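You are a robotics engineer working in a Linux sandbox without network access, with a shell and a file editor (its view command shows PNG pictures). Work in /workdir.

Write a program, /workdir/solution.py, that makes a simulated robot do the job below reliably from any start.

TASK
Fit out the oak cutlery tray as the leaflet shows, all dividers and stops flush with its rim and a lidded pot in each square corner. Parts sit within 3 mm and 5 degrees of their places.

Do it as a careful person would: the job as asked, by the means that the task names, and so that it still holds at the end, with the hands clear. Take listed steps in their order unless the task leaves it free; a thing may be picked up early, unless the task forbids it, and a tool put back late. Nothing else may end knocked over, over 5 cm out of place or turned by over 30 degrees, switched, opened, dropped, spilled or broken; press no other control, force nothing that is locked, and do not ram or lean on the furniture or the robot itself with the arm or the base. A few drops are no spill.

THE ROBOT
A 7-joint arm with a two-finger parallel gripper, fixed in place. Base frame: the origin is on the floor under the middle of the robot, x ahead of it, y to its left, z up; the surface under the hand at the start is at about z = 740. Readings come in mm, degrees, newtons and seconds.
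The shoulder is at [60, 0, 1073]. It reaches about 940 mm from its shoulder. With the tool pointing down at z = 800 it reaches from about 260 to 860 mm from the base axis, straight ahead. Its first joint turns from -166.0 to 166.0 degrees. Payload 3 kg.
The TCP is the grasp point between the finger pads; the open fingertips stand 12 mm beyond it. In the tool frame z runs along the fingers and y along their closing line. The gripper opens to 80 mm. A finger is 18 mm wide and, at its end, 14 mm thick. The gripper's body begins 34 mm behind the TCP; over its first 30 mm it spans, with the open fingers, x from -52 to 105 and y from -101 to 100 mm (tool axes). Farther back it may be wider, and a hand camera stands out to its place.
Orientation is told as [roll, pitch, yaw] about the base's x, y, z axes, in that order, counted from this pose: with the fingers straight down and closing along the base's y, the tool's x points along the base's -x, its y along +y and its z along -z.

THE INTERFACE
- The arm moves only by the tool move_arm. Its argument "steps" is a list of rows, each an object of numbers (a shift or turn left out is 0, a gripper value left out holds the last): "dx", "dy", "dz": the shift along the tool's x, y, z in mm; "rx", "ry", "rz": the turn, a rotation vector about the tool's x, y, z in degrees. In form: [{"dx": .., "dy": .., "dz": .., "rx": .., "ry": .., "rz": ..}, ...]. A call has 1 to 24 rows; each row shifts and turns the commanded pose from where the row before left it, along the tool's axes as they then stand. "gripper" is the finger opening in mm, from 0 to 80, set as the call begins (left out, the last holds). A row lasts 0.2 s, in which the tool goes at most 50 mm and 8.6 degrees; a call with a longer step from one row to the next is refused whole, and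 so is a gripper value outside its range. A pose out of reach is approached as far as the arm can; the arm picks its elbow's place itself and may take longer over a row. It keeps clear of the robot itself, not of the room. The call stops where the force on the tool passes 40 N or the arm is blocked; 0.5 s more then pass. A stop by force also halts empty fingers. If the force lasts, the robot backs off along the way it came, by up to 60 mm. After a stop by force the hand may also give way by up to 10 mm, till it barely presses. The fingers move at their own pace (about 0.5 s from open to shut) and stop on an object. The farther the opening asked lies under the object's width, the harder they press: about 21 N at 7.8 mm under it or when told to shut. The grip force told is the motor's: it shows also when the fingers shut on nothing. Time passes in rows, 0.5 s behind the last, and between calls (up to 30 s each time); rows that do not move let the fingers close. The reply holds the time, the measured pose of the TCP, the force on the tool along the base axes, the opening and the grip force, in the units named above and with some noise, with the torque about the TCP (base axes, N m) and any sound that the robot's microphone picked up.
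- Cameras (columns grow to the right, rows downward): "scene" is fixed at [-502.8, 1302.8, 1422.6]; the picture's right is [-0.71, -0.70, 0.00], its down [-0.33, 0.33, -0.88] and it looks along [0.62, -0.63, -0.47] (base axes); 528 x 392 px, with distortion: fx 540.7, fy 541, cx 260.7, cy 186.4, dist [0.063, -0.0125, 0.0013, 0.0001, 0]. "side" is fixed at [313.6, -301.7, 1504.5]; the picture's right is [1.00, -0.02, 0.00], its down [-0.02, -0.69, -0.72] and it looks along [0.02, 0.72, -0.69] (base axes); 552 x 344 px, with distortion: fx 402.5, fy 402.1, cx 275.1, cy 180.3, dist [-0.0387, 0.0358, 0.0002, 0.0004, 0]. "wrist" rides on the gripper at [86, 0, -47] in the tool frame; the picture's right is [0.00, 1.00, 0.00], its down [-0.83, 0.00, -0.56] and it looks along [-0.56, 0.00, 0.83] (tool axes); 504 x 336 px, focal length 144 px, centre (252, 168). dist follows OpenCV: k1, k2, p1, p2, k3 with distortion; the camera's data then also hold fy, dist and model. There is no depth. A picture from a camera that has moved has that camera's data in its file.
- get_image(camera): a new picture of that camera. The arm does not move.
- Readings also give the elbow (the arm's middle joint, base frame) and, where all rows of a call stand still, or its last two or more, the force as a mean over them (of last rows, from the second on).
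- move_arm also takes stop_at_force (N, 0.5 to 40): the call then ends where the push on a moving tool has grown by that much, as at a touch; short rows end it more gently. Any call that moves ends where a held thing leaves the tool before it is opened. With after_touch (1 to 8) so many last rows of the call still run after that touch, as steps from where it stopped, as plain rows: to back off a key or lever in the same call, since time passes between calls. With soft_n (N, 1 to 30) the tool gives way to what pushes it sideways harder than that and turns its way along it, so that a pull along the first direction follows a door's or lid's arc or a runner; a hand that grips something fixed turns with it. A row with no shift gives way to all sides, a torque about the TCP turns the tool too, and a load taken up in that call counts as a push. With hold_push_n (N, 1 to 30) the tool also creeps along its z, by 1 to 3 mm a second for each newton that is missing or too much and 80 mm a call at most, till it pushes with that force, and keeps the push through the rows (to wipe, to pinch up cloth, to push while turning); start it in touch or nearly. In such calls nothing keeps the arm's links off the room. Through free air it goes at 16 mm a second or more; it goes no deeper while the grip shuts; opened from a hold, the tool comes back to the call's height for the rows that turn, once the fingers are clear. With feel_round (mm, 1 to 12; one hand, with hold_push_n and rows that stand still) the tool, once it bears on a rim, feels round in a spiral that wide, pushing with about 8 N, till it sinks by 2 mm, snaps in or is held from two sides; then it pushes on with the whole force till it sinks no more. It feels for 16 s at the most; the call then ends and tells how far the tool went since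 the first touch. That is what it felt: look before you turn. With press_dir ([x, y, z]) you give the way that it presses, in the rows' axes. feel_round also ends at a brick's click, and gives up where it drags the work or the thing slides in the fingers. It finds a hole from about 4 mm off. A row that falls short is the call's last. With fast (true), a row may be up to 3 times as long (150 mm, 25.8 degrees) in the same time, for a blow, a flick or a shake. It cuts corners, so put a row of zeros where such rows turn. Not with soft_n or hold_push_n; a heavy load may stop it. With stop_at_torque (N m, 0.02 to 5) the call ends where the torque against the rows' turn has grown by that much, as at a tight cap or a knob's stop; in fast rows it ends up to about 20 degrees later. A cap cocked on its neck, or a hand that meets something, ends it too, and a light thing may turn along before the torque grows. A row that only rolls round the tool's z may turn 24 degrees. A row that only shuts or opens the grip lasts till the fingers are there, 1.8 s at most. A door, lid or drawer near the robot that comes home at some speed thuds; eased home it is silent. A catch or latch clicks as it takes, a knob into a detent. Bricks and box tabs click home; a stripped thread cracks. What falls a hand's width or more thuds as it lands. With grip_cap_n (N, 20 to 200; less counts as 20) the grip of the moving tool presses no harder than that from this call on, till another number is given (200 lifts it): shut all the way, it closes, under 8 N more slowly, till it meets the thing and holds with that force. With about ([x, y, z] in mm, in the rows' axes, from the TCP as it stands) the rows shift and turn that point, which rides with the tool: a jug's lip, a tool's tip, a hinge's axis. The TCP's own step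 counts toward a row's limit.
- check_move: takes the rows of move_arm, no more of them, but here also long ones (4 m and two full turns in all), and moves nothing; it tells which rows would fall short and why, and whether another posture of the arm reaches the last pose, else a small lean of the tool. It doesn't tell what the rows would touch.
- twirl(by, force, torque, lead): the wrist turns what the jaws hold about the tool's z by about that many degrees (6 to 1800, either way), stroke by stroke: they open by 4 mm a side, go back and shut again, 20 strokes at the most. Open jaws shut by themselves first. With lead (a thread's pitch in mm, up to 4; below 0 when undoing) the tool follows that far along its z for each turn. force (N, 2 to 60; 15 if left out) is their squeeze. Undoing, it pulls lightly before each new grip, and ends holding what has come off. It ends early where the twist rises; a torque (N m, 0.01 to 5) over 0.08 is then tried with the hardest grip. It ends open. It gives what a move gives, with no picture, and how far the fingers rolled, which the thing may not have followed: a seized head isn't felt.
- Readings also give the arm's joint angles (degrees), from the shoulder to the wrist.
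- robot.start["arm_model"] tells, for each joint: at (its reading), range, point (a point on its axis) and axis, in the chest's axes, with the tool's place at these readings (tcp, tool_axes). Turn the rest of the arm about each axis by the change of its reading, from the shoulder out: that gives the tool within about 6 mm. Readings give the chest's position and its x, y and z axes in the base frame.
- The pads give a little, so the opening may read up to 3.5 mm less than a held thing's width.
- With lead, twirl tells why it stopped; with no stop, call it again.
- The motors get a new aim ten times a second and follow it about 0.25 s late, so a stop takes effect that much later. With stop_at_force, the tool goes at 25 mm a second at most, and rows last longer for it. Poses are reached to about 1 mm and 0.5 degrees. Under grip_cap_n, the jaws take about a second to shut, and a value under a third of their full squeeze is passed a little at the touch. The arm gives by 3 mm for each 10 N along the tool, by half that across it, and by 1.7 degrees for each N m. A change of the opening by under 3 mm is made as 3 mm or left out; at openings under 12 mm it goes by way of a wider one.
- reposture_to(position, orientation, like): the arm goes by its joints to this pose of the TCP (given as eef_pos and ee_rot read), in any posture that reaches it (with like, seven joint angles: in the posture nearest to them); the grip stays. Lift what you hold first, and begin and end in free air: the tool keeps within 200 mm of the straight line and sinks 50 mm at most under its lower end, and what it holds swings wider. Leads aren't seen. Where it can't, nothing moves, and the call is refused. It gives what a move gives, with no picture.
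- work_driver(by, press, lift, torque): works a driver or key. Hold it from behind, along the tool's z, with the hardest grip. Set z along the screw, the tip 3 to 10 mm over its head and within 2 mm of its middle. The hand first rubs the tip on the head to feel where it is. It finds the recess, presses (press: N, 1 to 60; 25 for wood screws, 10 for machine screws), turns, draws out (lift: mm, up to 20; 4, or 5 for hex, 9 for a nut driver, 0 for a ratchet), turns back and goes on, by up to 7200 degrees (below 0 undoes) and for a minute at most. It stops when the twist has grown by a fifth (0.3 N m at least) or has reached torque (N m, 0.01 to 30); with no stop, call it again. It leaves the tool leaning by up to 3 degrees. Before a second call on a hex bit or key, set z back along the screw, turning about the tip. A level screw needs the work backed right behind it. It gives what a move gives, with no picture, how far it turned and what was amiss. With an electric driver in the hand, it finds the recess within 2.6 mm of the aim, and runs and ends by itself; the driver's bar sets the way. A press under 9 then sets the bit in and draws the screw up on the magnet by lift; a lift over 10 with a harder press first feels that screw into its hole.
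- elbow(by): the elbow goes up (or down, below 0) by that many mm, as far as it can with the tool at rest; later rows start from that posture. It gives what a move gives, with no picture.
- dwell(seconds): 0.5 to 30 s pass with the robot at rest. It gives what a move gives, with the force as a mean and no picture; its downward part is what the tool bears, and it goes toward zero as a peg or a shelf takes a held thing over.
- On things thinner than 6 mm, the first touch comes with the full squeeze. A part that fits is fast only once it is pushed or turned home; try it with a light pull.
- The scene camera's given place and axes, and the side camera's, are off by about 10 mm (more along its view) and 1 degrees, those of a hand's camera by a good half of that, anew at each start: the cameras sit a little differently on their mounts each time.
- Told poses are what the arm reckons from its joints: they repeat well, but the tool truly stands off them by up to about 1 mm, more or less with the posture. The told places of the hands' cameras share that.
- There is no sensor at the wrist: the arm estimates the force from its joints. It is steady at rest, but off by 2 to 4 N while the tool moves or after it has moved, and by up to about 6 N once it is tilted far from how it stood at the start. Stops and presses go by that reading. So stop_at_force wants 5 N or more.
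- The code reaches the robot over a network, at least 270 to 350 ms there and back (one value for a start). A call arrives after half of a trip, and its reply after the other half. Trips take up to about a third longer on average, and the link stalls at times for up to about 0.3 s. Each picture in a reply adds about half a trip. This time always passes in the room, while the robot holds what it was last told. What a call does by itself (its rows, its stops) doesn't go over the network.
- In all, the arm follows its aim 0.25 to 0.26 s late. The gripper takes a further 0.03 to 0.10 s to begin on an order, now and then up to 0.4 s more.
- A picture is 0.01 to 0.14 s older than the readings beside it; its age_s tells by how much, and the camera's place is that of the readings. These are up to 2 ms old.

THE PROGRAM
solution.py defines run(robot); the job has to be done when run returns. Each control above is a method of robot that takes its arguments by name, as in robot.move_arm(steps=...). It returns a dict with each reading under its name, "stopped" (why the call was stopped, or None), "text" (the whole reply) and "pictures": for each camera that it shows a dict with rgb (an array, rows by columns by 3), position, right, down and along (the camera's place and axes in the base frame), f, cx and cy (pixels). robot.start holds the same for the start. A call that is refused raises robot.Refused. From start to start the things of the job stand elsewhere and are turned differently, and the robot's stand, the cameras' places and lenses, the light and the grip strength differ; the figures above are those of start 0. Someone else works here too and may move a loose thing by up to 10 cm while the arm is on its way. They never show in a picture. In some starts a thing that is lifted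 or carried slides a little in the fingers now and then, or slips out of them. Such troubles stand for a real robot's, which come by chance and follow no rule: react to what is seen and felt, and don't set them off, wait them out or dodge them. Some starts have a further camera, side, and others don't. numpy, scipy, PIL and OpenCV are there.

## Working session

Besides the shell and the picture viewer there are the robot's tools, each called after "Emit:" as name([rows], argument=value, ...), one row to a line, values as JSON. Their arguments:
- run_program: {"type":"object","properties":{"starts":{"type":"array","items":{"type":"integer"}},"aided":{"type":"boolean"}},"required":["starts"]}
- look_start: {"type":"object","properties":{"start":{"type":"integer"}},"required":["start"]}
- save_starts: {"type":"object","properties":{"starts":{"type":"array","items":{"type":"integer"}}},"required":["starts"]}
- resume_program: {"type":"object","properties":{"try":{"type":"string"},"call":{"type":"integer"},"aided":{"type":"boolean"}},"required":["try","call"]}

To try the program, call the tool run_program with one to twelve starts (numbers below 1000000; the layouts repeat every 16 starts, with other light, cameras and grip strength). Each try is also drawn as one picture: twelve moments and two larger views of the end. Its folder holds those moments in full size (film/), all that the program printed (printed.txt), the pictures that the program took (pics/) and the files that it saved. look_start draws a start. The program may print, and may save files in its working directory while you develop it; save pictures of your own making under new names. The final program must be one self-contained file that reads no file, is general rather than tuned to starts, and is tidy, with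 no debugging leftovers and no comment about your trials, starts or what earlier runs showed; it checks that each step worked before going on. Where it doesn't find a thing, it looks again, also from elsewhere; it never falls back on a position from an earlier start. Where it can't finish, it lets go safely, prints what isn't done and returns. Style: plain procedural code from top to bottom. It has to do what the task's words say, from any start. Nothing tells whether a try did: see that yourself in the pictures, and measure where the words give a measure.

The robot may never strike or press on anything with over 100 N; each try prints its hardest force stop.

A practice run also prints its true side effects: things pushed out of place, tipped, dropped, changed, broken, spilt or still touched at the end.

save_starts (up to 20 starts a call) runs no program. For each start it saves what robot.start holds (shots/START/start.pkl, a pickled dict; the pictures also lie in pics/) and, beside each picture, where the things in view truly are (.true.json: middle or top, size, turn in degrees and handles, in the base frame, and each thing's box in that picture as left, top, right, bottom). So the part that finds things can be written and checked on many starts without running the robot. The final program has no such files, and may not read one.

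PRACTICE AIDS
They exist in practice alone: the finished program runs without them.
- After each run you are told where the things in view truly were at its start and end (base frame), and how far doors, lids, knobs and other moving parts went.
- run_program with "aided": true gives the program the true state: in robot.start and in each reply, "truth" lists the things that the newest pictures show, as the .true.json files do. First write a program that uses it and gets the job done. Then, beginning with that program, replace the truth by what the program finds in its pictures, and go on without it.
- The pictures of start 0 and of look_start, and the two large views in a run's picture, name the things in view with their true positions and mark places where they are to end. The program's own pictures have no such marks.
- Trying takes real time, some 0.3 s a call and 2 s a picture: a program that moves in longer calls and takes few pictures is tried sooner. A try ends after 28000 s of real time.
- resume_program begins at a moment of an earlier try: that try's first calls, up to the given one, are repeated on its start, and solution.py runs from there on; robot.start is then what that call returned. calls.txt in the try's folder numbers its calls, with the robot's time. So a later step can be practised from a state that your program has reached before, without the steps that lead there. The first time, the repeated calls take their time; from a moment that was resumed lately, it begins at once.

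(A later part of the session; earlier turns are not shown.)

```bash
cd /workdir/dev; cat a_geometry.py b_edges.py
```

```text
"""Fits out the cutlery tray: dividers, lane stops, pots and lids, in the leaflet's order.

Every part is a model of boxes whose edges are matched to the hand camera's pictures.
Lengths are in mm, angles in degrees, poses are 4 x 4 matrices.
"""
import functools
import itertools

import cv2
import numpy as np
from numpy.linalg import inv, norm
from scipy.optimize import least_squares
from scipy.spatial.transform import Rotation

# ---------------------------------------------------------------- geometry

FINGERS_DOWN = np.diag([-1.0, 1.0, -1.0, 1.0])


def shift(x=0.0, y=0.0, z=0.0):
    pose = np.eye(4)
    pose[:3, 3] = x, y, z
    return pose


def turn(x=0.0, y=0.0, z=0.0):
    pose = np.eye(4)
    pose[:3, :3] = Rotation.from_rotvec([x, y, z], degrees=True).as_matrix()
    return pose


def as_pose(step):
    return shift(*step[:3]) @ turn(*step[3:])


def as_step(pose):
    return np.r_[pose[:3, 3], Rotation.from_matrix(pose[:3, :3]).as_rotvec(degrees=True)]


def carry(pose, points):
    return np.asarray(points, float) @ pose[:3, :3].T + pose[:3, 3]


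def heading(pose):
    """The turn about the vertical, judged by the y axis."""
    return np.degrees(np.arctan2(-pose[0, 1], pose[1, 1]))


def lean(pose):
    return np.degrees(np.arccos(min(1.0, abs(pose[2, 2]))))


def wrap(angle, period=360.0):
    return (angle + period / 2) % period - period / 2


def lattice(*axes):
    return np.stack(np.meshgrid(*axes, indexing="ij"), -1).reshape(-1, len(axes))


def span(half, step):
    count = int(half / step + 1e-6)
    return np.arange(-count, count + 1) * step


# ---------------------------------------------------------------- the kit
# A part's origin is the middle of its underside; a plank's x runs along it.
# The tray's x runs along its long side, and its square corners lie toward +y.

TABLE = 740.0
RIM, FLOOR, PLANK, SLOT = 50.0, 6.0, 44.0, 4.4
LANES = (-98.4, -32.8, 32.8, 98.4)
CROSS_Y, STOP_Y = 68.4, -35.0
POT, LID_PLUG, LID_PLATE, LID_TOP = 56.0, 7.0, 12.2, 26.5
RACK_LIFT = 4.0
LONG = ("plain", "left", "right")
HALF_LENGTH = {"cross": 164.5, "plain": 134.5, "left": 134.5, "right": 134.5, "stop": 32.3}


def box(x0, x1, y0, y1, z0, z1):
    return [[min(x0, x1), min(y0, y1), z0], [max(x0, x1), max(y0, y1), z1]]


def between_slots(half, slots):
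    ends = [-half] + [s + side * SLOT for s in sorted(slots) for side in (-1, 1)] + [half]
    return list(zip(ends[::2], ends[1::2]))


def tray_boxes():
    boxes = [box(-165, 165, -135, 135, 0, FLOOR)]
    for s in (-1, 1):
        boxes += [box(-171, 171, 135 * s, 141 * s, 0, RIM), box(165 * s, 171 * s, -135, 135, 0, RIM)]
        boxes += [box(a, b, 130 * s, 135 * s, FLOOR, RIM) for a, b in between_slots(165, LANES)]
        boxes += [box(160 * s, 165 * s, a, b, FLOOR, RIM) for a, b in between_slots(130, (STOP_Y, CROSS_Y))]
    return boxes


def cross_boxes():
    half = HALF_LENGTH["cross"]
    return [box(-half, half, -4, 4, 0, 22)] + [box(a, b, -4, 4, 22, PLANK) for a, b in between_slots(half, LANES)]


def long_boxes(groove_side):
    half, boxes = HALF_LENGTH["plain"], []
    for a, b in between_slots(half, (STOP_Y, CROSS_Y) if groove_side else (CROSS_Y,)):
        boxes.append(box(a, b, -4, 4, 0, PLANK))
    boxes.append(box(CROSS_Y - SLOT, CROSS_Y + SLOT, -4, 4, 22, PLANK))
    if groove_side:
        boxes.append(box(STOP_Y - SLOT, STOP_Y + SLOT, -4 * groove_side, groove_side, 0, PLANK))
    return boxes


def pot_boxes():
    walls = [box(-28, 28, 23 * s, 28 * s, 0, POT) for s in (-1, 1)]
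    walls += [box(23 * s, 28 * s, -23, 23, 0, POT) for s in (-1, 1)]
    return walls + [box(-23, 23, -23, 23, 0, 5)]


def rack_boxes(feet, length, width):
    """The slotted feet that a divider or stop stands in at the start."""
    boxes = [box(x - length / 2, x + length / 2, 5 * s, width / 2 * s, 0, 19) for x in feet for s in (-1, 1)]
    return boxes + [box(x - length / 2, x + length / 2, -5, 5, 0, RACK_LIFT) for x in feet]


def within(boxes, points):
    points = points[:, None]
    return ((points > boxes[:, 0]) & (points < boxes[:, 1])).all(2).any(1)


def make_shape(boxes, bevel, plain_boxes=()):
    """Samples the convex edges of a union of boxes. plain_boxes only hide things."""
    boxes, axes, rows = np.array(boxes, float), np.eye(3), []
    for corners, k, i, j in itertools.product(boxes, range(3), (0, 1), (0, 1)):
        a, b = (k + 1) % 3, (k + 2) % 3
        out_a, out_b = axes[a] * (2 * i - 1), axes[b] * (2 * j - 1)
        along = np.arange(corners[0, k] + 0.5, corners[1, k])
        points = along[:, None] * axes[k] + corners[i, a] * axes[a] + corners[j, b] * axes[b]
        convex = np.ones(len(points), bool)
        for p, q in ((1, 1), (1, -1), (-1, 1)):
            convex &= ~within(boxes, points + 0.1 * (p * out_a + q * out_b))
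        for run in np.split(np.arange(len(points)), np.flatnonzero(np.diff(convex)) + 1):
            if convex[run[0]]:
                to_end = np.minimum(run - run[0], run[-1] - run) + 0.5
                rest = np.tile(np.r_[axes[k], out_a, out_b, len(rows)], (len(run), 1))
                rows.append(np.c_[points[run], to_end, rest])
    table = np.concatenate(rows)
    return {"boxes": np.array([*boxes, *plain_boxes], float), "bevel": bevel, "point": table[:, :3],
            "to_end": table[:, 3], "along": table[:, 4:7], "face_a": table[:, 7:10],
            "face_b": table[:, 10:13], "edge": table[:, 13].astype(int)}


SHAPES = {
    "tray": make_shape(tray_boxes(), 1.0),
    "cross": make_shape(cross_boxes(), 1.2),
    "plain": make_shape(long_boxes(0), 1.2),
    "left": make_shape(long_boxes(1), 1.2),
    "right": make_shape(long_boxes(-1), 1.2),
    "stop": make_shape([box(-HALF_LENGTH["stop"], HALF_LENGTH["stop"], -4, 4, 0, PLANK)], 1.2),
    "pot": make_shape(pot_boxes(), 1.5),
    "lid": make_shape([box(-28, 28, -28, 28, LID_PLUG, LID_PLATE), box(-22.5, 22.5, -22.5, 22.5, 0, LID_PLUG)], 1.4,
                      [box(-6.5, 6.5, -6.5, 6.5, LID_PLATE, LID_TOP)]),
    "cross rack": make_shape(rack_boxes((-106, 33), 14, 38), 1.0),
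    "plain rack": make_shape(rack_boxes((-78, 61), 14, 46), 1.0),
    "stop rack": make_shape(rack_boxes((0,), 26, 28), 1.0),
}


def bounds(kind):
    boxes = SHAPES[kind]["boxes"]
    return np.array([boxes[:, 0].min(0), boxes[:, 1].max(0)])


def extent(kind):
    return bounds(kind)[1] - bounds(kind)[0]


def corners(block):
    return lattice(*np.array(block).T)


def hand_boxes(opening):
    """The gripper's body and the fingers, in the tool frame."""
    boxes, w = [box(-52, 26, -101, 101, -64, -33)], opening / 2
    for s in (-1, 1):
        boxes += [box(-9, 9, s * w, s * (w + 14), -10, 12), box(-11, 11, s * (w + 4), s * (w + 21), -20, -8),
                  box(-12, 12, s * (w + 7), s * (w + 29), -34, -18)]
    return np.array(boxes, float)


def new_thing(kind, pose, on="table"):
    """The pose is in the frame of what the thing is on: "table" (the base frame), "tray" or "hand"."""
    return {"kind": kind, "pose": pose, "on": on, "lost": False, "failed grips": []}


# ---------------------------------------------------------------- matching edges to pictures

state = {"mount": np.eye(4), "table colour": np.zeros(2), "things": [], "palettes": {},
         "random": np.random.default_rng(0)}


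def make_view(picture, tool=None, opening=None):
    told = np.eye(4)
    u, _, v = np.linalg.svd(np.stack([picture["right"], picture["down"], picture["along"]], 1))
    told[:3, :3], told[:3, 3] = u @ v, picture["position"]
    return {"rgb": cv2.GaussianBlur(picture["rgb"].astype(np.float32), (0, 0), 0.5), "told": told,
            "tool": tool, "opening": opening, "dist": picture.get("dist"),
            "focal": np.array([picture["f"], picture.get("fy", picture["f"])]),
            "centre": np.array([picture["cx"], picture["cy"]]) - 0.5}


def camera(view):
    return view["told"] if view["tool"] is None else view["told"] @ state["mount"]


def placed(thing, tool=None):
    """The thing's pose in the base frame."""
    if thing["on"] == "table":
        return thing["pose"]
    return (tool if thing["on"] == "hand" else state["tray"]["pose"]) @ thing["pose"]


def known(but=None):
    """The things whose places are known."""
    return [thing for thing in state["things"] if thing is not but and not thing["lost"]]


def pixels(view, points, margin=3):
    """Projects points given in the camera's frame; also tells which fall in the picture."""
    xy = points[:, :2] / np.maximum(points[:, 2:], 1.0)
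    if view["dist"] is not None:
        k1, k2, p1, p2, k3 = view["dist"]
        r2 = np.minimum((xy ** 2).sum(1, keepdims=True), 1.0)
        xy = xy * (1 + r2 * (k1 + r2 * (k2 + r2 * k3)) + 2 * xy @ [[p2], [p1]]) + r2 * [p2, p1]
    uv = xy * view["focal"] + view["centre"]
    size = np.array(view["rgb"].shape[1::-1])
    return uv, (points[:, 2] > 5) & ((uv > margin) & (uv < size - 1 - margin)).all(1)


def sample(image, uv, method=cv2.INTER_LINEAR):
    flat = np.clip(uv.reshape(-1, 2), -1e4, 1e4).astype(np.float32)
    padded = np.resize(flat, (len(flat) // 1024 + 1, 1024, 2))
    values = cv2.remap(image, padded, None, method, borderMode=cv2.BORDER_REPLICATE)
    return values.reshape(-1, *image.shape[2:])[:len(flat)].reshape(*uv.shape[:-1], *image.shape[2:])


def first_hit(pose, boxes, eye, points, margin):
    """Where the sights from the eye (0) through the points (1) first meet the boxes, grown by margin."""
    start = carry(inv(pose), eye)
    ray = carry(inv(pose), points) - start
    ray = 1 / np.where(np.abs(ray) < 1e-9, 1e-9, ray)[:, None]
    a, b = (boxes[:, 0] - margin - start) * ray, (boxes[:, 1] + margin - start) * ray
    enter, leave = np.minimum(a, b).max(2), np.maximum(a, b).min(2)
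    return np.where((enter < leave) & (leave > 0), enter, np.inf).min(1)


def hidden(view, points, others, hand_margin):
    """Whether the hand or one of the other things hides these points of the base frame."""
    eye, result = camera(view)[:3, 3], np.zeros(len(points), bool)
    if view["tool"] is not None:
        result |= first_hit(view["tool"], hand_boxes(view["opening"]), eye, points, hand_margin) < 1
    for other in others:
        margin = 0.8 if other["on"] == "hand" else -0.3
        result |= first_hit(placed(other, view["tool"]), SHAPES[other["kind"]]["boxes"], eye, points, margin) < 1
    return result


def outline(thing, view):
    """The thing's visible edge points: pixel, normal, and how they move with thing and camera."""
    shape, pose = SHAPES[thing["kind"]], placed(thing, view["tool"])
    to_camera = inv(camera(view)) @ pose
    point, face_a, face_b, bevel = shape["point"], shape["face_a"], shape["face_b"], shape["bevel"]
    uv, inside = pixels(view, carry(to_camera, point))
    tangent = pixels(view, carry(to_camera, point + shape["along"]))[0] - uv
    length = np.maximum(norm(tangent, axis=1), 1e-6)
    normal = (tangent / length[:, None]) @ [[0, 1], [-1, 0]]
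    see_a, see_b = (((inv(to_camera)[:3, 3] - point) * face).sum(1) for face in (face_a, face_b))
    keep = inside & ((see_a > 0) | (see_b > 0)) & (shape["to_end"] * length > 2.5)
    keep = np.flatnonzero(keep & (np.diff(np.floor(np.cumsum(length * keep) / 4), prepend=-1) > 0))
    world, others = carry(pose, point[keep]), known(thing)
    keep = keep[(first_hit(pose, shape["boxes"], camera(view)[:3, 3], world, -0.05) >= 1)
                & ~hidden(view, world, others, 1.0 if thing["on"] == "hand" else 3.0)]

    # A bevel that looks wide gives two lines; a narrow one gives one, in its middle or on the contour.
    across = pixels(view, carry(to_camera, point + bevel * (face_a - face_b)))[0] - uv
    width = np.abs((across * normal).sum(1)) * (see_a + see_b > 0)
    double, single = keep[width[keep] > 2.6], keep[width[keep] <= 2.6]
    crease = (see_a[single] > 0) & (see_b[single] > 0)
    share = np.r_[np.where(crease, 0.5, np.abs(see_a[single]) > np.abs(see_b[single])), 0 * double, 0 * double + 1]
    spread = np.hypot(0.25, np.r_[np.where(crease, 0.4, 0.2) * width[single], 0 * double, 0 * double])
    keep = np.r_[single, double, double]
    point = point[keep] - bevel * (share[:, None] * face_a[keep] + (1 - share[:, None]) * face_b[keep])

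    q, normal, edge = carry(to_camera, point), normal[keep], shape["edge"][keep]
    slope = np.c_[normal, -(normal * q[:, :2]).sum(1) / q[:, 2]] * view["focal"][0] / q[:, 2:]
    local = slope @ to_camera[:3, :3]
    return {"uv": pixels(view, q)[0], "normal": normal, "point": point, "spread": spread,
            "sigma": spread * np.sqrt(np.maximum(np.bincount(edge)[edge] / 6, 1)),
            "by_thing": np.c_[local, np.radians(np.cross(point, local))],
            "by_camera": -np.c_[slope, np.radians(np.cross(q, slope))]}


def contrast(view, line, reach):
    """The strength of the colour step across each edge point, at offsets half a pixel apart."""
    across = span(reach + 0.5, 0.5)[None, :, None, None] * line["normal"][:, None, None]
    along = span(2, 1)[None, None, :, None] * (line["normal"] @ [[0, 1], [-1, 0]])[:, None, None]
    colours = sample(view["rgb"], line["uv"][:, None, None] + across + along, cv2.INTER_CUBIC).mean(2)
    return norm(colours[:, 2:] - colours[:, :-2], axis=2)


def nearest_edges(view, line, reach):
    """For each edge point the offset to the likeliest edge of the picture, and that edge's strength."""
    strength, offsets = contrast(view, line, reach + 0.5), span(reach, 0.5)
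    before, middle, after = strength[:, :-2], strength[:, 1:-1], strength[:, 2:]
    peaks = np.where((middle >= before) & (middle > after), middle, 0)
    best = np.arange(len(peaks)), (peaks * np.exp(-(offsets / reach) ** 2)).argmax(1)
    bend = np.minimum(before[best] - 2 * middle[best] + after[best], -1e-6)
    return offsets[best[1]] + np.clip(0.25 * (before[best] - after[best]) / bend, -0.5, 0.5), peaks[best]


def search(thing, views, steps):
    """Tries small steps of the thing; gives the one whose edges stand out most."""
    score = np.zeros(len(steps))
    for view in views:
        line = outline(thing, view)
        if len(line["uv"]):
            offsets = line["by_thing"].astype(np.float32) @ steps.T.astype(np.float32)
            reach = np.ceil(min(np.abs(offsets).max(), 60)) + 1
            strength = contrast(view, line, reach)
            strength = cv2.blur(strength / (strength + 12), (3, 1))
            index = np.clip(np.rint(2 * (offsets + reach)).astype(int), 0, strength.shape[1] - 1)
            score += np.take_along_axis(strength, index, 1).sum(0)
    return steps[score.argmax()]


def equations(thing, view, reach):
    """Weighted linear equations that pull the thing's edges onto those of the picture."""
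    line = outline(thing, view)
    if not len(line["uv"]):
        return np.zeros((0, 6)), np.zeros((0, 6)), np.zeros(0), np.zeros(0)
    offset, strength = nearest_edges(view, line, reach)
    trust = strength ** 2 / (strength ** 2 + 8 ** 2) / (1 + (offset / np.hypot(line["spread"], reach / 4)) ** 2)
    weight = np.sqrt(trust) / line["sigma"]
    support = strength / (strength + 8) * np.exp(-(offset / (0.5 + line["spread"])) ** 2)
    return line["by_thing"] * weight[:, None], line["by_camera"] * weight[:, None], offset * weight, support


def parent_axes(thing):
    """Turns a small step along the thing's own axes into one along the axes of what it is on."""
    return np.kron(np.eye(2), thing["pose"][:3, :3])


def refine(thing, views, sigma, reaches=(2.5, 2, 2, 2)):
    """Moves the thing onto its edges; gives how well the pictures bear them out (0 to 1).

    sigma is how far it may be off, along and about the axes of what it is on.
    """
    prior, moved, support = np.diag(1 / np.array(sigma, float)) @ parent_axes(thing), np.zeros(6), []
    for reach in reaches:
        by_thing, _, offset, support = map(np.concatenate, zip(*[equations(thing, v, reach) for v in views]))
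        step = np.linalg.lstsq(np.r_[by_thing, prior], np.r_[offset, -prior @ moved], rcond=None)[0]
        thing["pose"], moved = thing["pose"] @ as_pose(step), moved + step
    return support.sum() / max(len(support), 15)
```

```bash
cd /workdir/dev; cat c_find.py d_arm.py
```

```text
# ---------------------------------------------------------------- finding things


def tones(rgb):
    """Warmth and brightness, both logarithmic and counted from the table's."""
    logs = np.log(rgb + 4)
    return logs[..., 0] - logs[..., 2] - state["table colour"][0], logs[..., 1] - state["table colour"][1]


def colours(view, points, hand_margin=6.0, others=()):
    """Warmth and brightness at these points, and which of them are in sight."""
    uv, seen = pixels(view, carry(inv(camera(view)), points))
    seen[seen] = ~hidden(view, points[seen], others, hand_margin)
    return *tones(sample(view["rgb"], uv)), seen


def plan_points(frame, half_x, half_y, cell):
    xs, ys = span(half_x, cell), span(half_y, cell)
    return carry(frame, lattice(xs, ys, [0.0])), (len(xs), len(ys))


def rectangles(value, cell, size, ring, angles):
    """For each cell of a plan, how well a rectangle around it stands out from its border, and at what angle."""
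    offsets = span(norm(size) / 2 + 1.5 * ring, cell)
    grid, best = lattice(offsets, offsets), np.full(value.shape, -np.inf, np.float32)
    best_angle = np.zeros(value.shape)
    for angle in angles:
        beyond = (np.abs(grid @ turn(z=angle)[:2, :2]) - np.array(size) / 2).max(1)
        inner = np.clip(0.5 - beyond / cell, 0, 1)
        border = np.clip(0.5 - (beyond - ring) / cell, 0, 1) - inner
        kernel = (inner / inner.sum() - border / border.sum()).reshape(len(offsets), -1)
        score = cv2.filter2D(value.astype(np.float32), -1, kernel.astype(np.float32), borderType=cv2.BORDER_CONSTANT)
        best_angle[score > best] = angle
        best = np.maximum(best, score)
    return best.ravel(), best_angle.ravel()


def peaks(score, points, count, apart):
    score, found = score.copy(), []
    for _ in range(count):
        found.append(score.argmax())
        score[norm(points - points[found[-1]], axis=1) < apart] = -np.inf
    return found


def guess_trays(views, count):
    """The likeliest poses of the tray, as the most oak-coloured rectangles within the arm's reach."""
    points, size = plan_points(shift(z=TABLE + RIM + 5), 1000, 1000, 8)
    value, sights = np.ones(len(points)), np.zeros(len(points))
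    for view in views:
        warmth, _, seen = colours(view, points, 12.0)
        neutral = np.percentile(np.log((view["rgb"][..., 0] + 4) / (view["rgb"][..., 2] + 4)), 30)
        value[seen] = np.clip((warmth[seen] + state["table colour"][0] - neutral - 0.3) / 0.15, -1, value[seen])
        sights += seen
    value = (value * np.minimum(sights / min(len(views), 2), 1)).reshape(size)
    score, angle = rectangles(value, 8, (342, 282), 24, np.arange(0, 180, 3))
    score[np.abs(norm(points[:, :2], axis=1) - 580) > 280] = -np.inf
    return [shift(*points[i, :2], TABLE) @ turn(z=angle[i]) for i in peaks(score, points, count, 45)]


def steps_of(x=(0,), y=(0,), z=(0,), roll=(0,), pitch=(0,), yaw=(0,)):
    return lattice(x, y, z, roll, pitch, yaw).astype(float)


def fit_tray(tray, views, wide):
    """Fits the tray's edges from a guess that is up to about `wide` off."""
    for half in (wide, wide / 2):
        xy = span(half, half / 8)
        steps = steps_of(xy, xy, span(half * 0.7, half / 8), yaw=span(half / 8, half / 32))
        tray["pose"] = tray["pose"] @ as_pose(search(tray, views, steps))
        support = refine(tray, views, (10, 10, 10, 2, 2, 2), (4, 3, 3, 2, 2))
    return support


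def calibrate(tray, views):
    """Fits the hand camera's mount together with the tray, which is seen from several sides."""
    own = [new_thing("tray", tray["pose"]) for _ in views]
    for thing, view in zip(own, views):
        fit_tray(thing, [view], 28)
    sights = [inv(camera(view)) @ thing["pose"] for thing, view in zip(own, views)]
    level = shift(*tray["pose"][:2, 3], TABLE) @ turn(z=heading(tray["pose"]))

    def misfit(p):
        to_tray = inv(level @ shift(p[0], p[1]) @ turn(z=p[2]))
        gaps = [as_step(to_tray @ view["told"] @ as_pose(p[3:]) @ sight) for view, sight in zip(views, sights)]
        return (np.array(gaps + [p[3:] / 20]) * [1, 1, 1, 3, 3, 3]).ravel()

    p = least_squares(misfit, least_squares(misfit, np.zeros(9), loss="soft_l1").x, loss="cauchy").x
    tray["pose"], state["mount"] = level @ shift(p[0], p[1]) @ turn(z=p[2]), as_pose(p[3:])
    for reach in (3, 2, 2, 2):
        by_thing, by_camera, offset, support = map(np.concatenate, zip(*[equations(tray, v, reach) for v in views]))
        step = np.linalg.lstsq(np.c_[by_thing[:, [0, 1, 5]], by_camera], offset, rcond=None)[0]
        tray["pose"] = tray["pose"] @ shift(step[0], step[1]) @ turn(z=step[2])
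        state["mount"] = state["mount"] @ as_pose(step[3:])
    return support.mean(), (norm(misfit(p).reshape(-1, 6), axis=1) < 5)[:-1].mean()


def orient_tray(tray, views):
    """Turns the tray's frame so that the housings in its short walls are where the pictures show them."""
    def housings(pose):
        thing, found = new_thing("tray", pose), []
        for view in views:
            x, y, z = np.abs(outline(thing, view)["point"].T)
            found += list(equations(thing, view, 2)[3][(x > 150) & (x < 166) & (y < 100) & (z > 8) & (z < 48)])
        return np.mean(found)

    tray["pose"] = max((tray["pose"], tray["pose"] @ turn(z=180)), key=housings)


def learn_table_colour(tray, views):
    points = plan_points(tray["pose"], 560, 170, 8)[0]
    points = points[~covers(tray, points, 10)]
    warmth, light, seen = map(np.concatenate, zip(*[colours(view, points, others=[tray]) for view in views]))
    counts, edges = np.histogram(warmth[seen], np.arange(-1, 1, 0.02))
    usual = edges[np.convolve(counts, np.ones(5), "same").argmax()] + 0.01
    state["table colour"] += usual, np.median(light[seen & (np.abs(warmth - usual) < 0.05)])


def covers(thing, points, margin):
    """Which points lie over or under the thing."""
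    flat = turn(z=-heading(placed(thing)))
    own, points = carry(flat @ placed(thing), corners(bounds(thing["kind"])))[:, :2], carry(flat, points)[:, :2]
    return ((points > own.min(0) - margin) & (points < own.max(0) + margin)).all(1)


def oak(warmth, light):
    return warmth / 0.45 + np.minimum(light + 0.3, 0) / 1.2


def maple(warmth, light):
    return np.minimum(warmth / 0.3, 2 + light / 0.5)


def brass(warmth, light):
    return (warmth - 0.3) / 0.3


def walnut(warmth, light):
    return np.minimum(-light / 1.2, 2 + warmth / 0.2)


def not_table(warmth, light):
    return np.maximum(-warmth / 0.1, warmth / 0.3)


# For each kind: its colour, the height of the slice that is searched, and the angles to try.
LOOKS = {
    "cross": (oak, 36, np.arange(0, 180, 1.5)),
    "plain": (oak, 36, np.arange(0, 180, 1.5)),
    "pot": (walnut, 30, np.arange(0, 90, 6)),
    "stop": (walnut, 32, np.arange(0, 180, 5)),
    "lid": (maple, 8, np.arange(0, 90, 6)),
}


def steep(view, points, angle):
    """Whether the camera looks down on the points within that angle of the vertical."""
    ray = camera(view)[:3, 3] - points
    return ray[..., 2] > norm(ray, axis=-1) * np.cos(np.radians(angle))


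def occupancy(points, views, cue):
    """How far the points show a colour from everywhere (0 to 1). Sights that meet known things don't count."""
    values = [np.full(len(points), np.inf)]
    for view in views:
        eye, near = camera(view)[:3, 3], np.flatnonzero(steep(view, points, 58))
        warmth, light, seen = colours(view, points[near])
        on_table = eye + (points[near] - eye) * (eye[2] - TABLE) / (eye[2] - points[near, 2:])
        for thing in known():
            seen &= first_hit(placed(thing, view["tool"]), bounds(thing["kind"])[None], eye, on_table, 2.0) >= 1
        values.append(values[0].copy())
        values[-1][near[seen]] = np.clip(cue(warmth, light), 0, 1)[seen]
    lowest, second = np.sort(values, 0)[:2]
    return np.where(second < np.inf, 0.7 * lowest + 0.3 * second, np.where(lowest < np.inf, 0.6 * lowest, 0))


def near_views(thing, views, count=4):
    """The views that show the thing best."""
    views = [view for view in views if steep(view, placed(thing)[:3, 3], 65)]
    sizes = [len(outline(thing, view)["uv"]) for view in views]
    return [views[i] for i in np.argsort(sizes)[::-1][:count] if sizes[i] > 8]


def fit_resting(thing, views, wide):
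    """Fits a thing that stands level, from a guess that is up to about `wide` off."""
    views, half = near_views(thing, views), extent(thing["kind"])[0] / 2
    if not views:
        return 0.0
    xy, yaw = span(wide, wide / 8), np.degrees(min(wide / half, 0.25)) * span(0.8, 0.8 / 6)
    thing["pose"] = thing["pose"] @ as_pose(search(thing, views, steps_of(xy, xy, yaw=yaw)))
    if half > 100:
        thing["pose"] = thing["pose"] @ as_pose(search(thing, views, steps_of(span(4 * wide, 0.7))))
    return refine(thing, views, (3, 3, 0.3, 0.1, 0.1, 3))


def judge(kind, pose, views):
    """Fits a thing near a guess, and scores its edges and its colour."""
    if kind in HALF_LENGTH:
        guesses, wide = [new_thing(kind, pose @ shift(z=RACK_LIFT))], 5
    else:
        guesses, wide = [new_thing(kind, pose @ turn(z=angle)) for angle in (0, 22, -22, 45)], 12
    thing = max(guesses, key=lambda guess: fit_resting(guess, views, wide))
    support = [fit_resting(thing, views, reach) for reach in (wide * 0.7, 3)][-1]
    cue, height, _ = LOOKS[kind]
    points = lattice(extent(kind)[0] / 2 * np.array([-0.95, -0.9, -0.85, 0.85, 0.9, 0.95]), [-1, 1], [height])
    colour = occupancy(carry(thing["pose"], points - [0, 0, thing["pose"][2, 3] - TABLE]), views, cue).reshape(2, -1).mean(1).min()
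    if kind == "lid":
        colour = min(colour, occupancy(carry(thing["pose"], lattice([-2, 2], [-2, 2], [22])), views, brass).mean())
    thing["dbg"] = support, colour  #D
    thing["score"] = (support - 0.2) * min(1.0, colour / 0.5) ** 2
    return thing


def find_parts(kind, count, views, frame, half_x, half_y):
    """Looks for that many parts of a kind in a stretch of the table; lists those found among the things."""
    cue, height, angles = LOOKS[kind]
    points, size = plan_points(frame @ shift(z=height), half_x, half_y, 3)
    score, angle = rectangles(occupancy(points, views, cue).reshape(size), 3, extent(kind)[:2], 12, angles)
    for thing in state["things"]:
        score[covers(thing, points, 22)] = -np.inf
    guesses, found = [], []
    for _ in range(count + 5):
        best = score.argmax()
        pose = shift(*points[best, :2], TABLE) @ turn(z=heading(frame) + angle[best])
        score[covers(new_thing(kind, pose), points, (extent(kind)[0] / 2, 25))] = -np.inf
        guesses.append(judge(kind, pose, views))
    guesses.sort(key=lambda thing: -thing["score"])
    log(kind, [(t["score"], *t["dbg"], *as_step(inv(state["tray"]["pose"]) @ t["pose"])[:2].round().astype(int)) for t in guesses[:count + 2]])  #D
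    for thing in guesses:
        middle = carry(thing["pose"], lattice(span(0.4, 0.1) * extent(kind)[0], [0], [0]))
        if thing["score"] > 0.06 and len(found) < count and not any(covers(t, middle, 4).any() for t in state["things"]):
            state["things"].append(thing)
            found.append(thing)
    return found

# ---------------------------------------------------------------- moving the arm

SHOULDER, TWISTS = np.array([60.0, 0.0, 1073.0]), (-105, 195)
CAMERA_AND_WRIST = np.array([box(26, 108, -40, 40, -90, -34), box(-60, 60, -60, 60, -270, -100)], float)
FOREARM_END = np.array([turn(z=angle)[:3, :3] @ [135, 0, z] for angle in range(0, 360, 15) for z in (-170, -250)])


class Setback(Exception):
    """A step did not work out."""


def held():
    return [thing for thing in state["things"] if thing["on"] == "hand"]


def note(reply):
    """Keeps a reply's readings; tells whether the call ran to its end."""
    tool = shift(*reply["eef_pos"])
    tool[:3, :3] = Rotation.from_euler("xyz", reply["ee_rot"], degrees=True).as_matrix()
    state.update(tool=tool @ FINGERS_DOWN, opening=reply["gripper_width"], joints=reply["joint angles"])
    state["reply"] = reply  #D
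    if reply["stopped"] or "aim" not in state:
        state["aim"] = state["tool"]
        log("stopped:", (reply["stopped"] or "")[:60], reply["ft_force"], reply["eef_pos"])  #D
    for part in held():
        if state["opening"] < part["width"] - 4:
            part.update(on="table", pose=placed(part, state["tool"]), lost=True)
            raise Setback("it slipped out of the fingers")
    return not reply["stopped"]


def move(robot, *poses, pace=45.0, **options):
    """Takes the tool through the poses in straight lines, `pace` mm to a row; False if it was stopped."""
    waypoints = [state["aim"]]
    for pose in poses:
        start = waypoints[-1]
        change = as_step(inv(start) @ pose)
        count = int(max(norm(change[:3]), norm(change[3:]) * 5.5) / pace) + 1
        waypoints += [start @ as_pose(change * (i + 1) / count) for i in range(count)]
    for first in range(0, len(waypoints) - 1, 24):
        stretch = waypoints[first:first + 25]
        rows = [dict(zip(("dx", "dy", "dz", "rx", "ry", "rz"), as_step(inv(a) @ b).tolist()))
                for a, b in zip(stretch, stretch[1:])]
        state["aim"] = stretch[-1]
        if not note(robot.move_arm(steps=rows, **options)):
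            return False
    return True


def set_fingers(robot, opening):
    note(robot.move_arm(steps=[{}, {}, {}], gripper=opening))


def rise(robot, height, pace=20.0, **options):
    return move(robot, shift(z=height) @ state["aim"], pace=pace, **options)


def look(robot):
    """A picture of the hand camera, with the arm at rest. Also keeps the reckoned aim from drifting."""
    note(robot.dwell(seconds=0.5))
    drift = as_step(inv(state["aim"]) @ state["tool"])
    if np.abs(drift).max() > 1.5: log("drift", drift)  #D
    state["aim"] = state["aim"] @ as_pose(drift - 0.75 * np.clip(drift, -1, 1))
    view = make_view(robot.get_image(camera="wrist")["pictures"]["wrist"], opening=state["opening"])
    view["tool"] = view["told"] @ state["camera to tool"]
    view["n"] = robot.count() - 1  #D
    return view


def bearing(pose):
    return np.degrees(np.arctan2(pose[1, 3] - SHOULDER[1], pose[0, 3] - SHOULDER[0]))


def distance(pose):
    return norm(pose[:2, 3] - SHOULDER[:2])


def twist(tool):
    """The hand's turn about the vertical; 0 with its camera toward the robot."""
    return wrap(heading(tool) - bearing(tool) - 45) + 45


def overreach(tool):
    """By how much the pose lies beyond the arm's easy reach."""
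    wrist = tool[:3, 3] - 210 * tool[:3, 2] - SHOULDER
    return np.hypot(norm(wrist[:2]) - 88 * np.cos(np.radians(lean(tool))), wrist[2]) - 704


def strain(tool):
    """How awkward the pose is for the arm; infinite where it doesn't reach or the wrist is at a limit."""
    outward, sideways, upward = turn(z=-bearing(tool))[:3, :3] @ tool[:3, 2]
    bent_back = outward - 0.8 * abs(sideways) - distance(tool) / 1100
    if overreach(tool) > 0 or not TWISTS[0] <= twist(tool) <= TWISTS[1] or bent_back > 0 or upward > 0.1:
        return np.inf
    return abs(twist(tool) - 30) / 100 + max(0.0, overreach(tool) + 40) / 10 + max(0.0, bent_back + 0.35) * 25


def within_reach(tool):
    """The pose, drawn toward the robot or pushed away from it as far as the arm needs."""
    push = max(0.0, 310 - distance(tool)) - 1.1 * max(0.0, overreach(tool))
    return shift(*turn(z=bearing(tool))[:3, 0] * push) @ tool


def top(thing):
    return carry(placed(thing), corners(bounds(thing["kind"])))[:, 2].max()


def outermost(tool):
    """The corners of the hand and of what it holds, with the tool at this pose."""
    points = [FOREARM_END] + [corners(block) for block in (*hand_boxes(state["opening"]), *CAMERA_AND_WRIST)]
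    points += [carry(part["pose"], corners(bounds(part["kind"]))) for part in held()]
    return carry(tool, np.concatenate(points))


def in_front(tool):
    """The pose, drawn forward till it is clear of the leaflet, which leans back behind the tray."""
    if "site" not in state:
        return tool
    _, behind, height = carry(inv(state["site"]), outermost(tool)).T
    return shift(*state["site"][:3, 1] * min(0.0, (150 + height / 2 - behind).min())) @ tool


def travel(robot, target, **options):
    """Goes to the pose above all known things and in front of the leaflet; with a load, low and gently."""
    start = state["aim"]
    level = max([TABLE + POT] + [top(t) for t in state["things"] if t["on"] != "hand"]) + (18 if held() else 70)

    def raised(tool):
        return within_reach(shift(z=max(0.0, level - outermost(tool)[:, 2].min())) @ tool)

    ends = [np.r_[pose[:3, 3], twist(pose), as_step(turn(z=-heading(pose)) @ pose @ FINGERS_DOWN)[3:]]
            for pose in (start, target)]
    count, path = int(np.abs((ends[1] - ends[0]) / [80, 80, 80, 14, 14, 14, 14]).max()) + 1, []
    for values in np.linspace(*ends, count + 1):
        place = shift(*values[:3])
        path.append(raised(place @ turn(z=bearing(place) + values[3]) @ turn(*values[4:]) @ FINGERS_DOWN))
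    if count > 1:
        path = path[:1] + [within_reach(in_front(pose)) for pose in path] + path[-1:]
    for stretch in [[pose] for pose in (*path, target)] if lean(start) > 40 else [(*path, target)]:
        if not move(robot, *stretch, pace=20 if held() else 45, **options):
            raise Setback("the arm was stopped on its way")
        if abs(state["joints"][2]) > 70:
            note(robot.elbow(by=300))
            log("elbow", state["joints"], as_step(inv(state["aim"]) @ state["tool"]))  #D
    if norm((state["tool"] - target)[:3, 3]) > 15:
        state["aim"] = state["tool"]
        raise Setback("the arm fell short")


def look_from(robot, frame, x, y, height, yaw):
    """A picture with the camera over that place of the frame, looking down and toward `yaw`."""
    eye, to_tool = frame @ shift(x, y, height) @ turn(z=yaw), FINGERS_DOWN @ shift(-86, 0, 47)
    wanted = twist(eye @ to_tool)
    travel(robot, within_reach(in_front(eye @ turn(z=np.clip(wanted, *TWISTS) - wanted) @ to_tool)))
    return look(robot)


def settle(robot, target, points, tolerance):
    """Brings points that ride with the tool to where the target pose puts them, as seen from above.

    The arm stops a little differently each time, so it comes in anew until it stands well.
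    """
    level = turn(z=-heading(target))
    for attempt in range(25):
        move(robot, target, target, target)
        error = carry(level @ state["tool"], points) - carry(level @ target, points)
        if (np.abs(error[:, :2]) <= np.array(tolerance) * (1 + attempt / 15)).all():
            break
        state["aim"] = state["aim"] @ as_pose(as_step(inv(target) @ state["tool"]) / (attempt + 2))
        move(robot, shift(z=2) @ target @ shift(2, 2) @ turn(z=1))
    log("settle", attempt, np.abs(error).max(0))  #D
```

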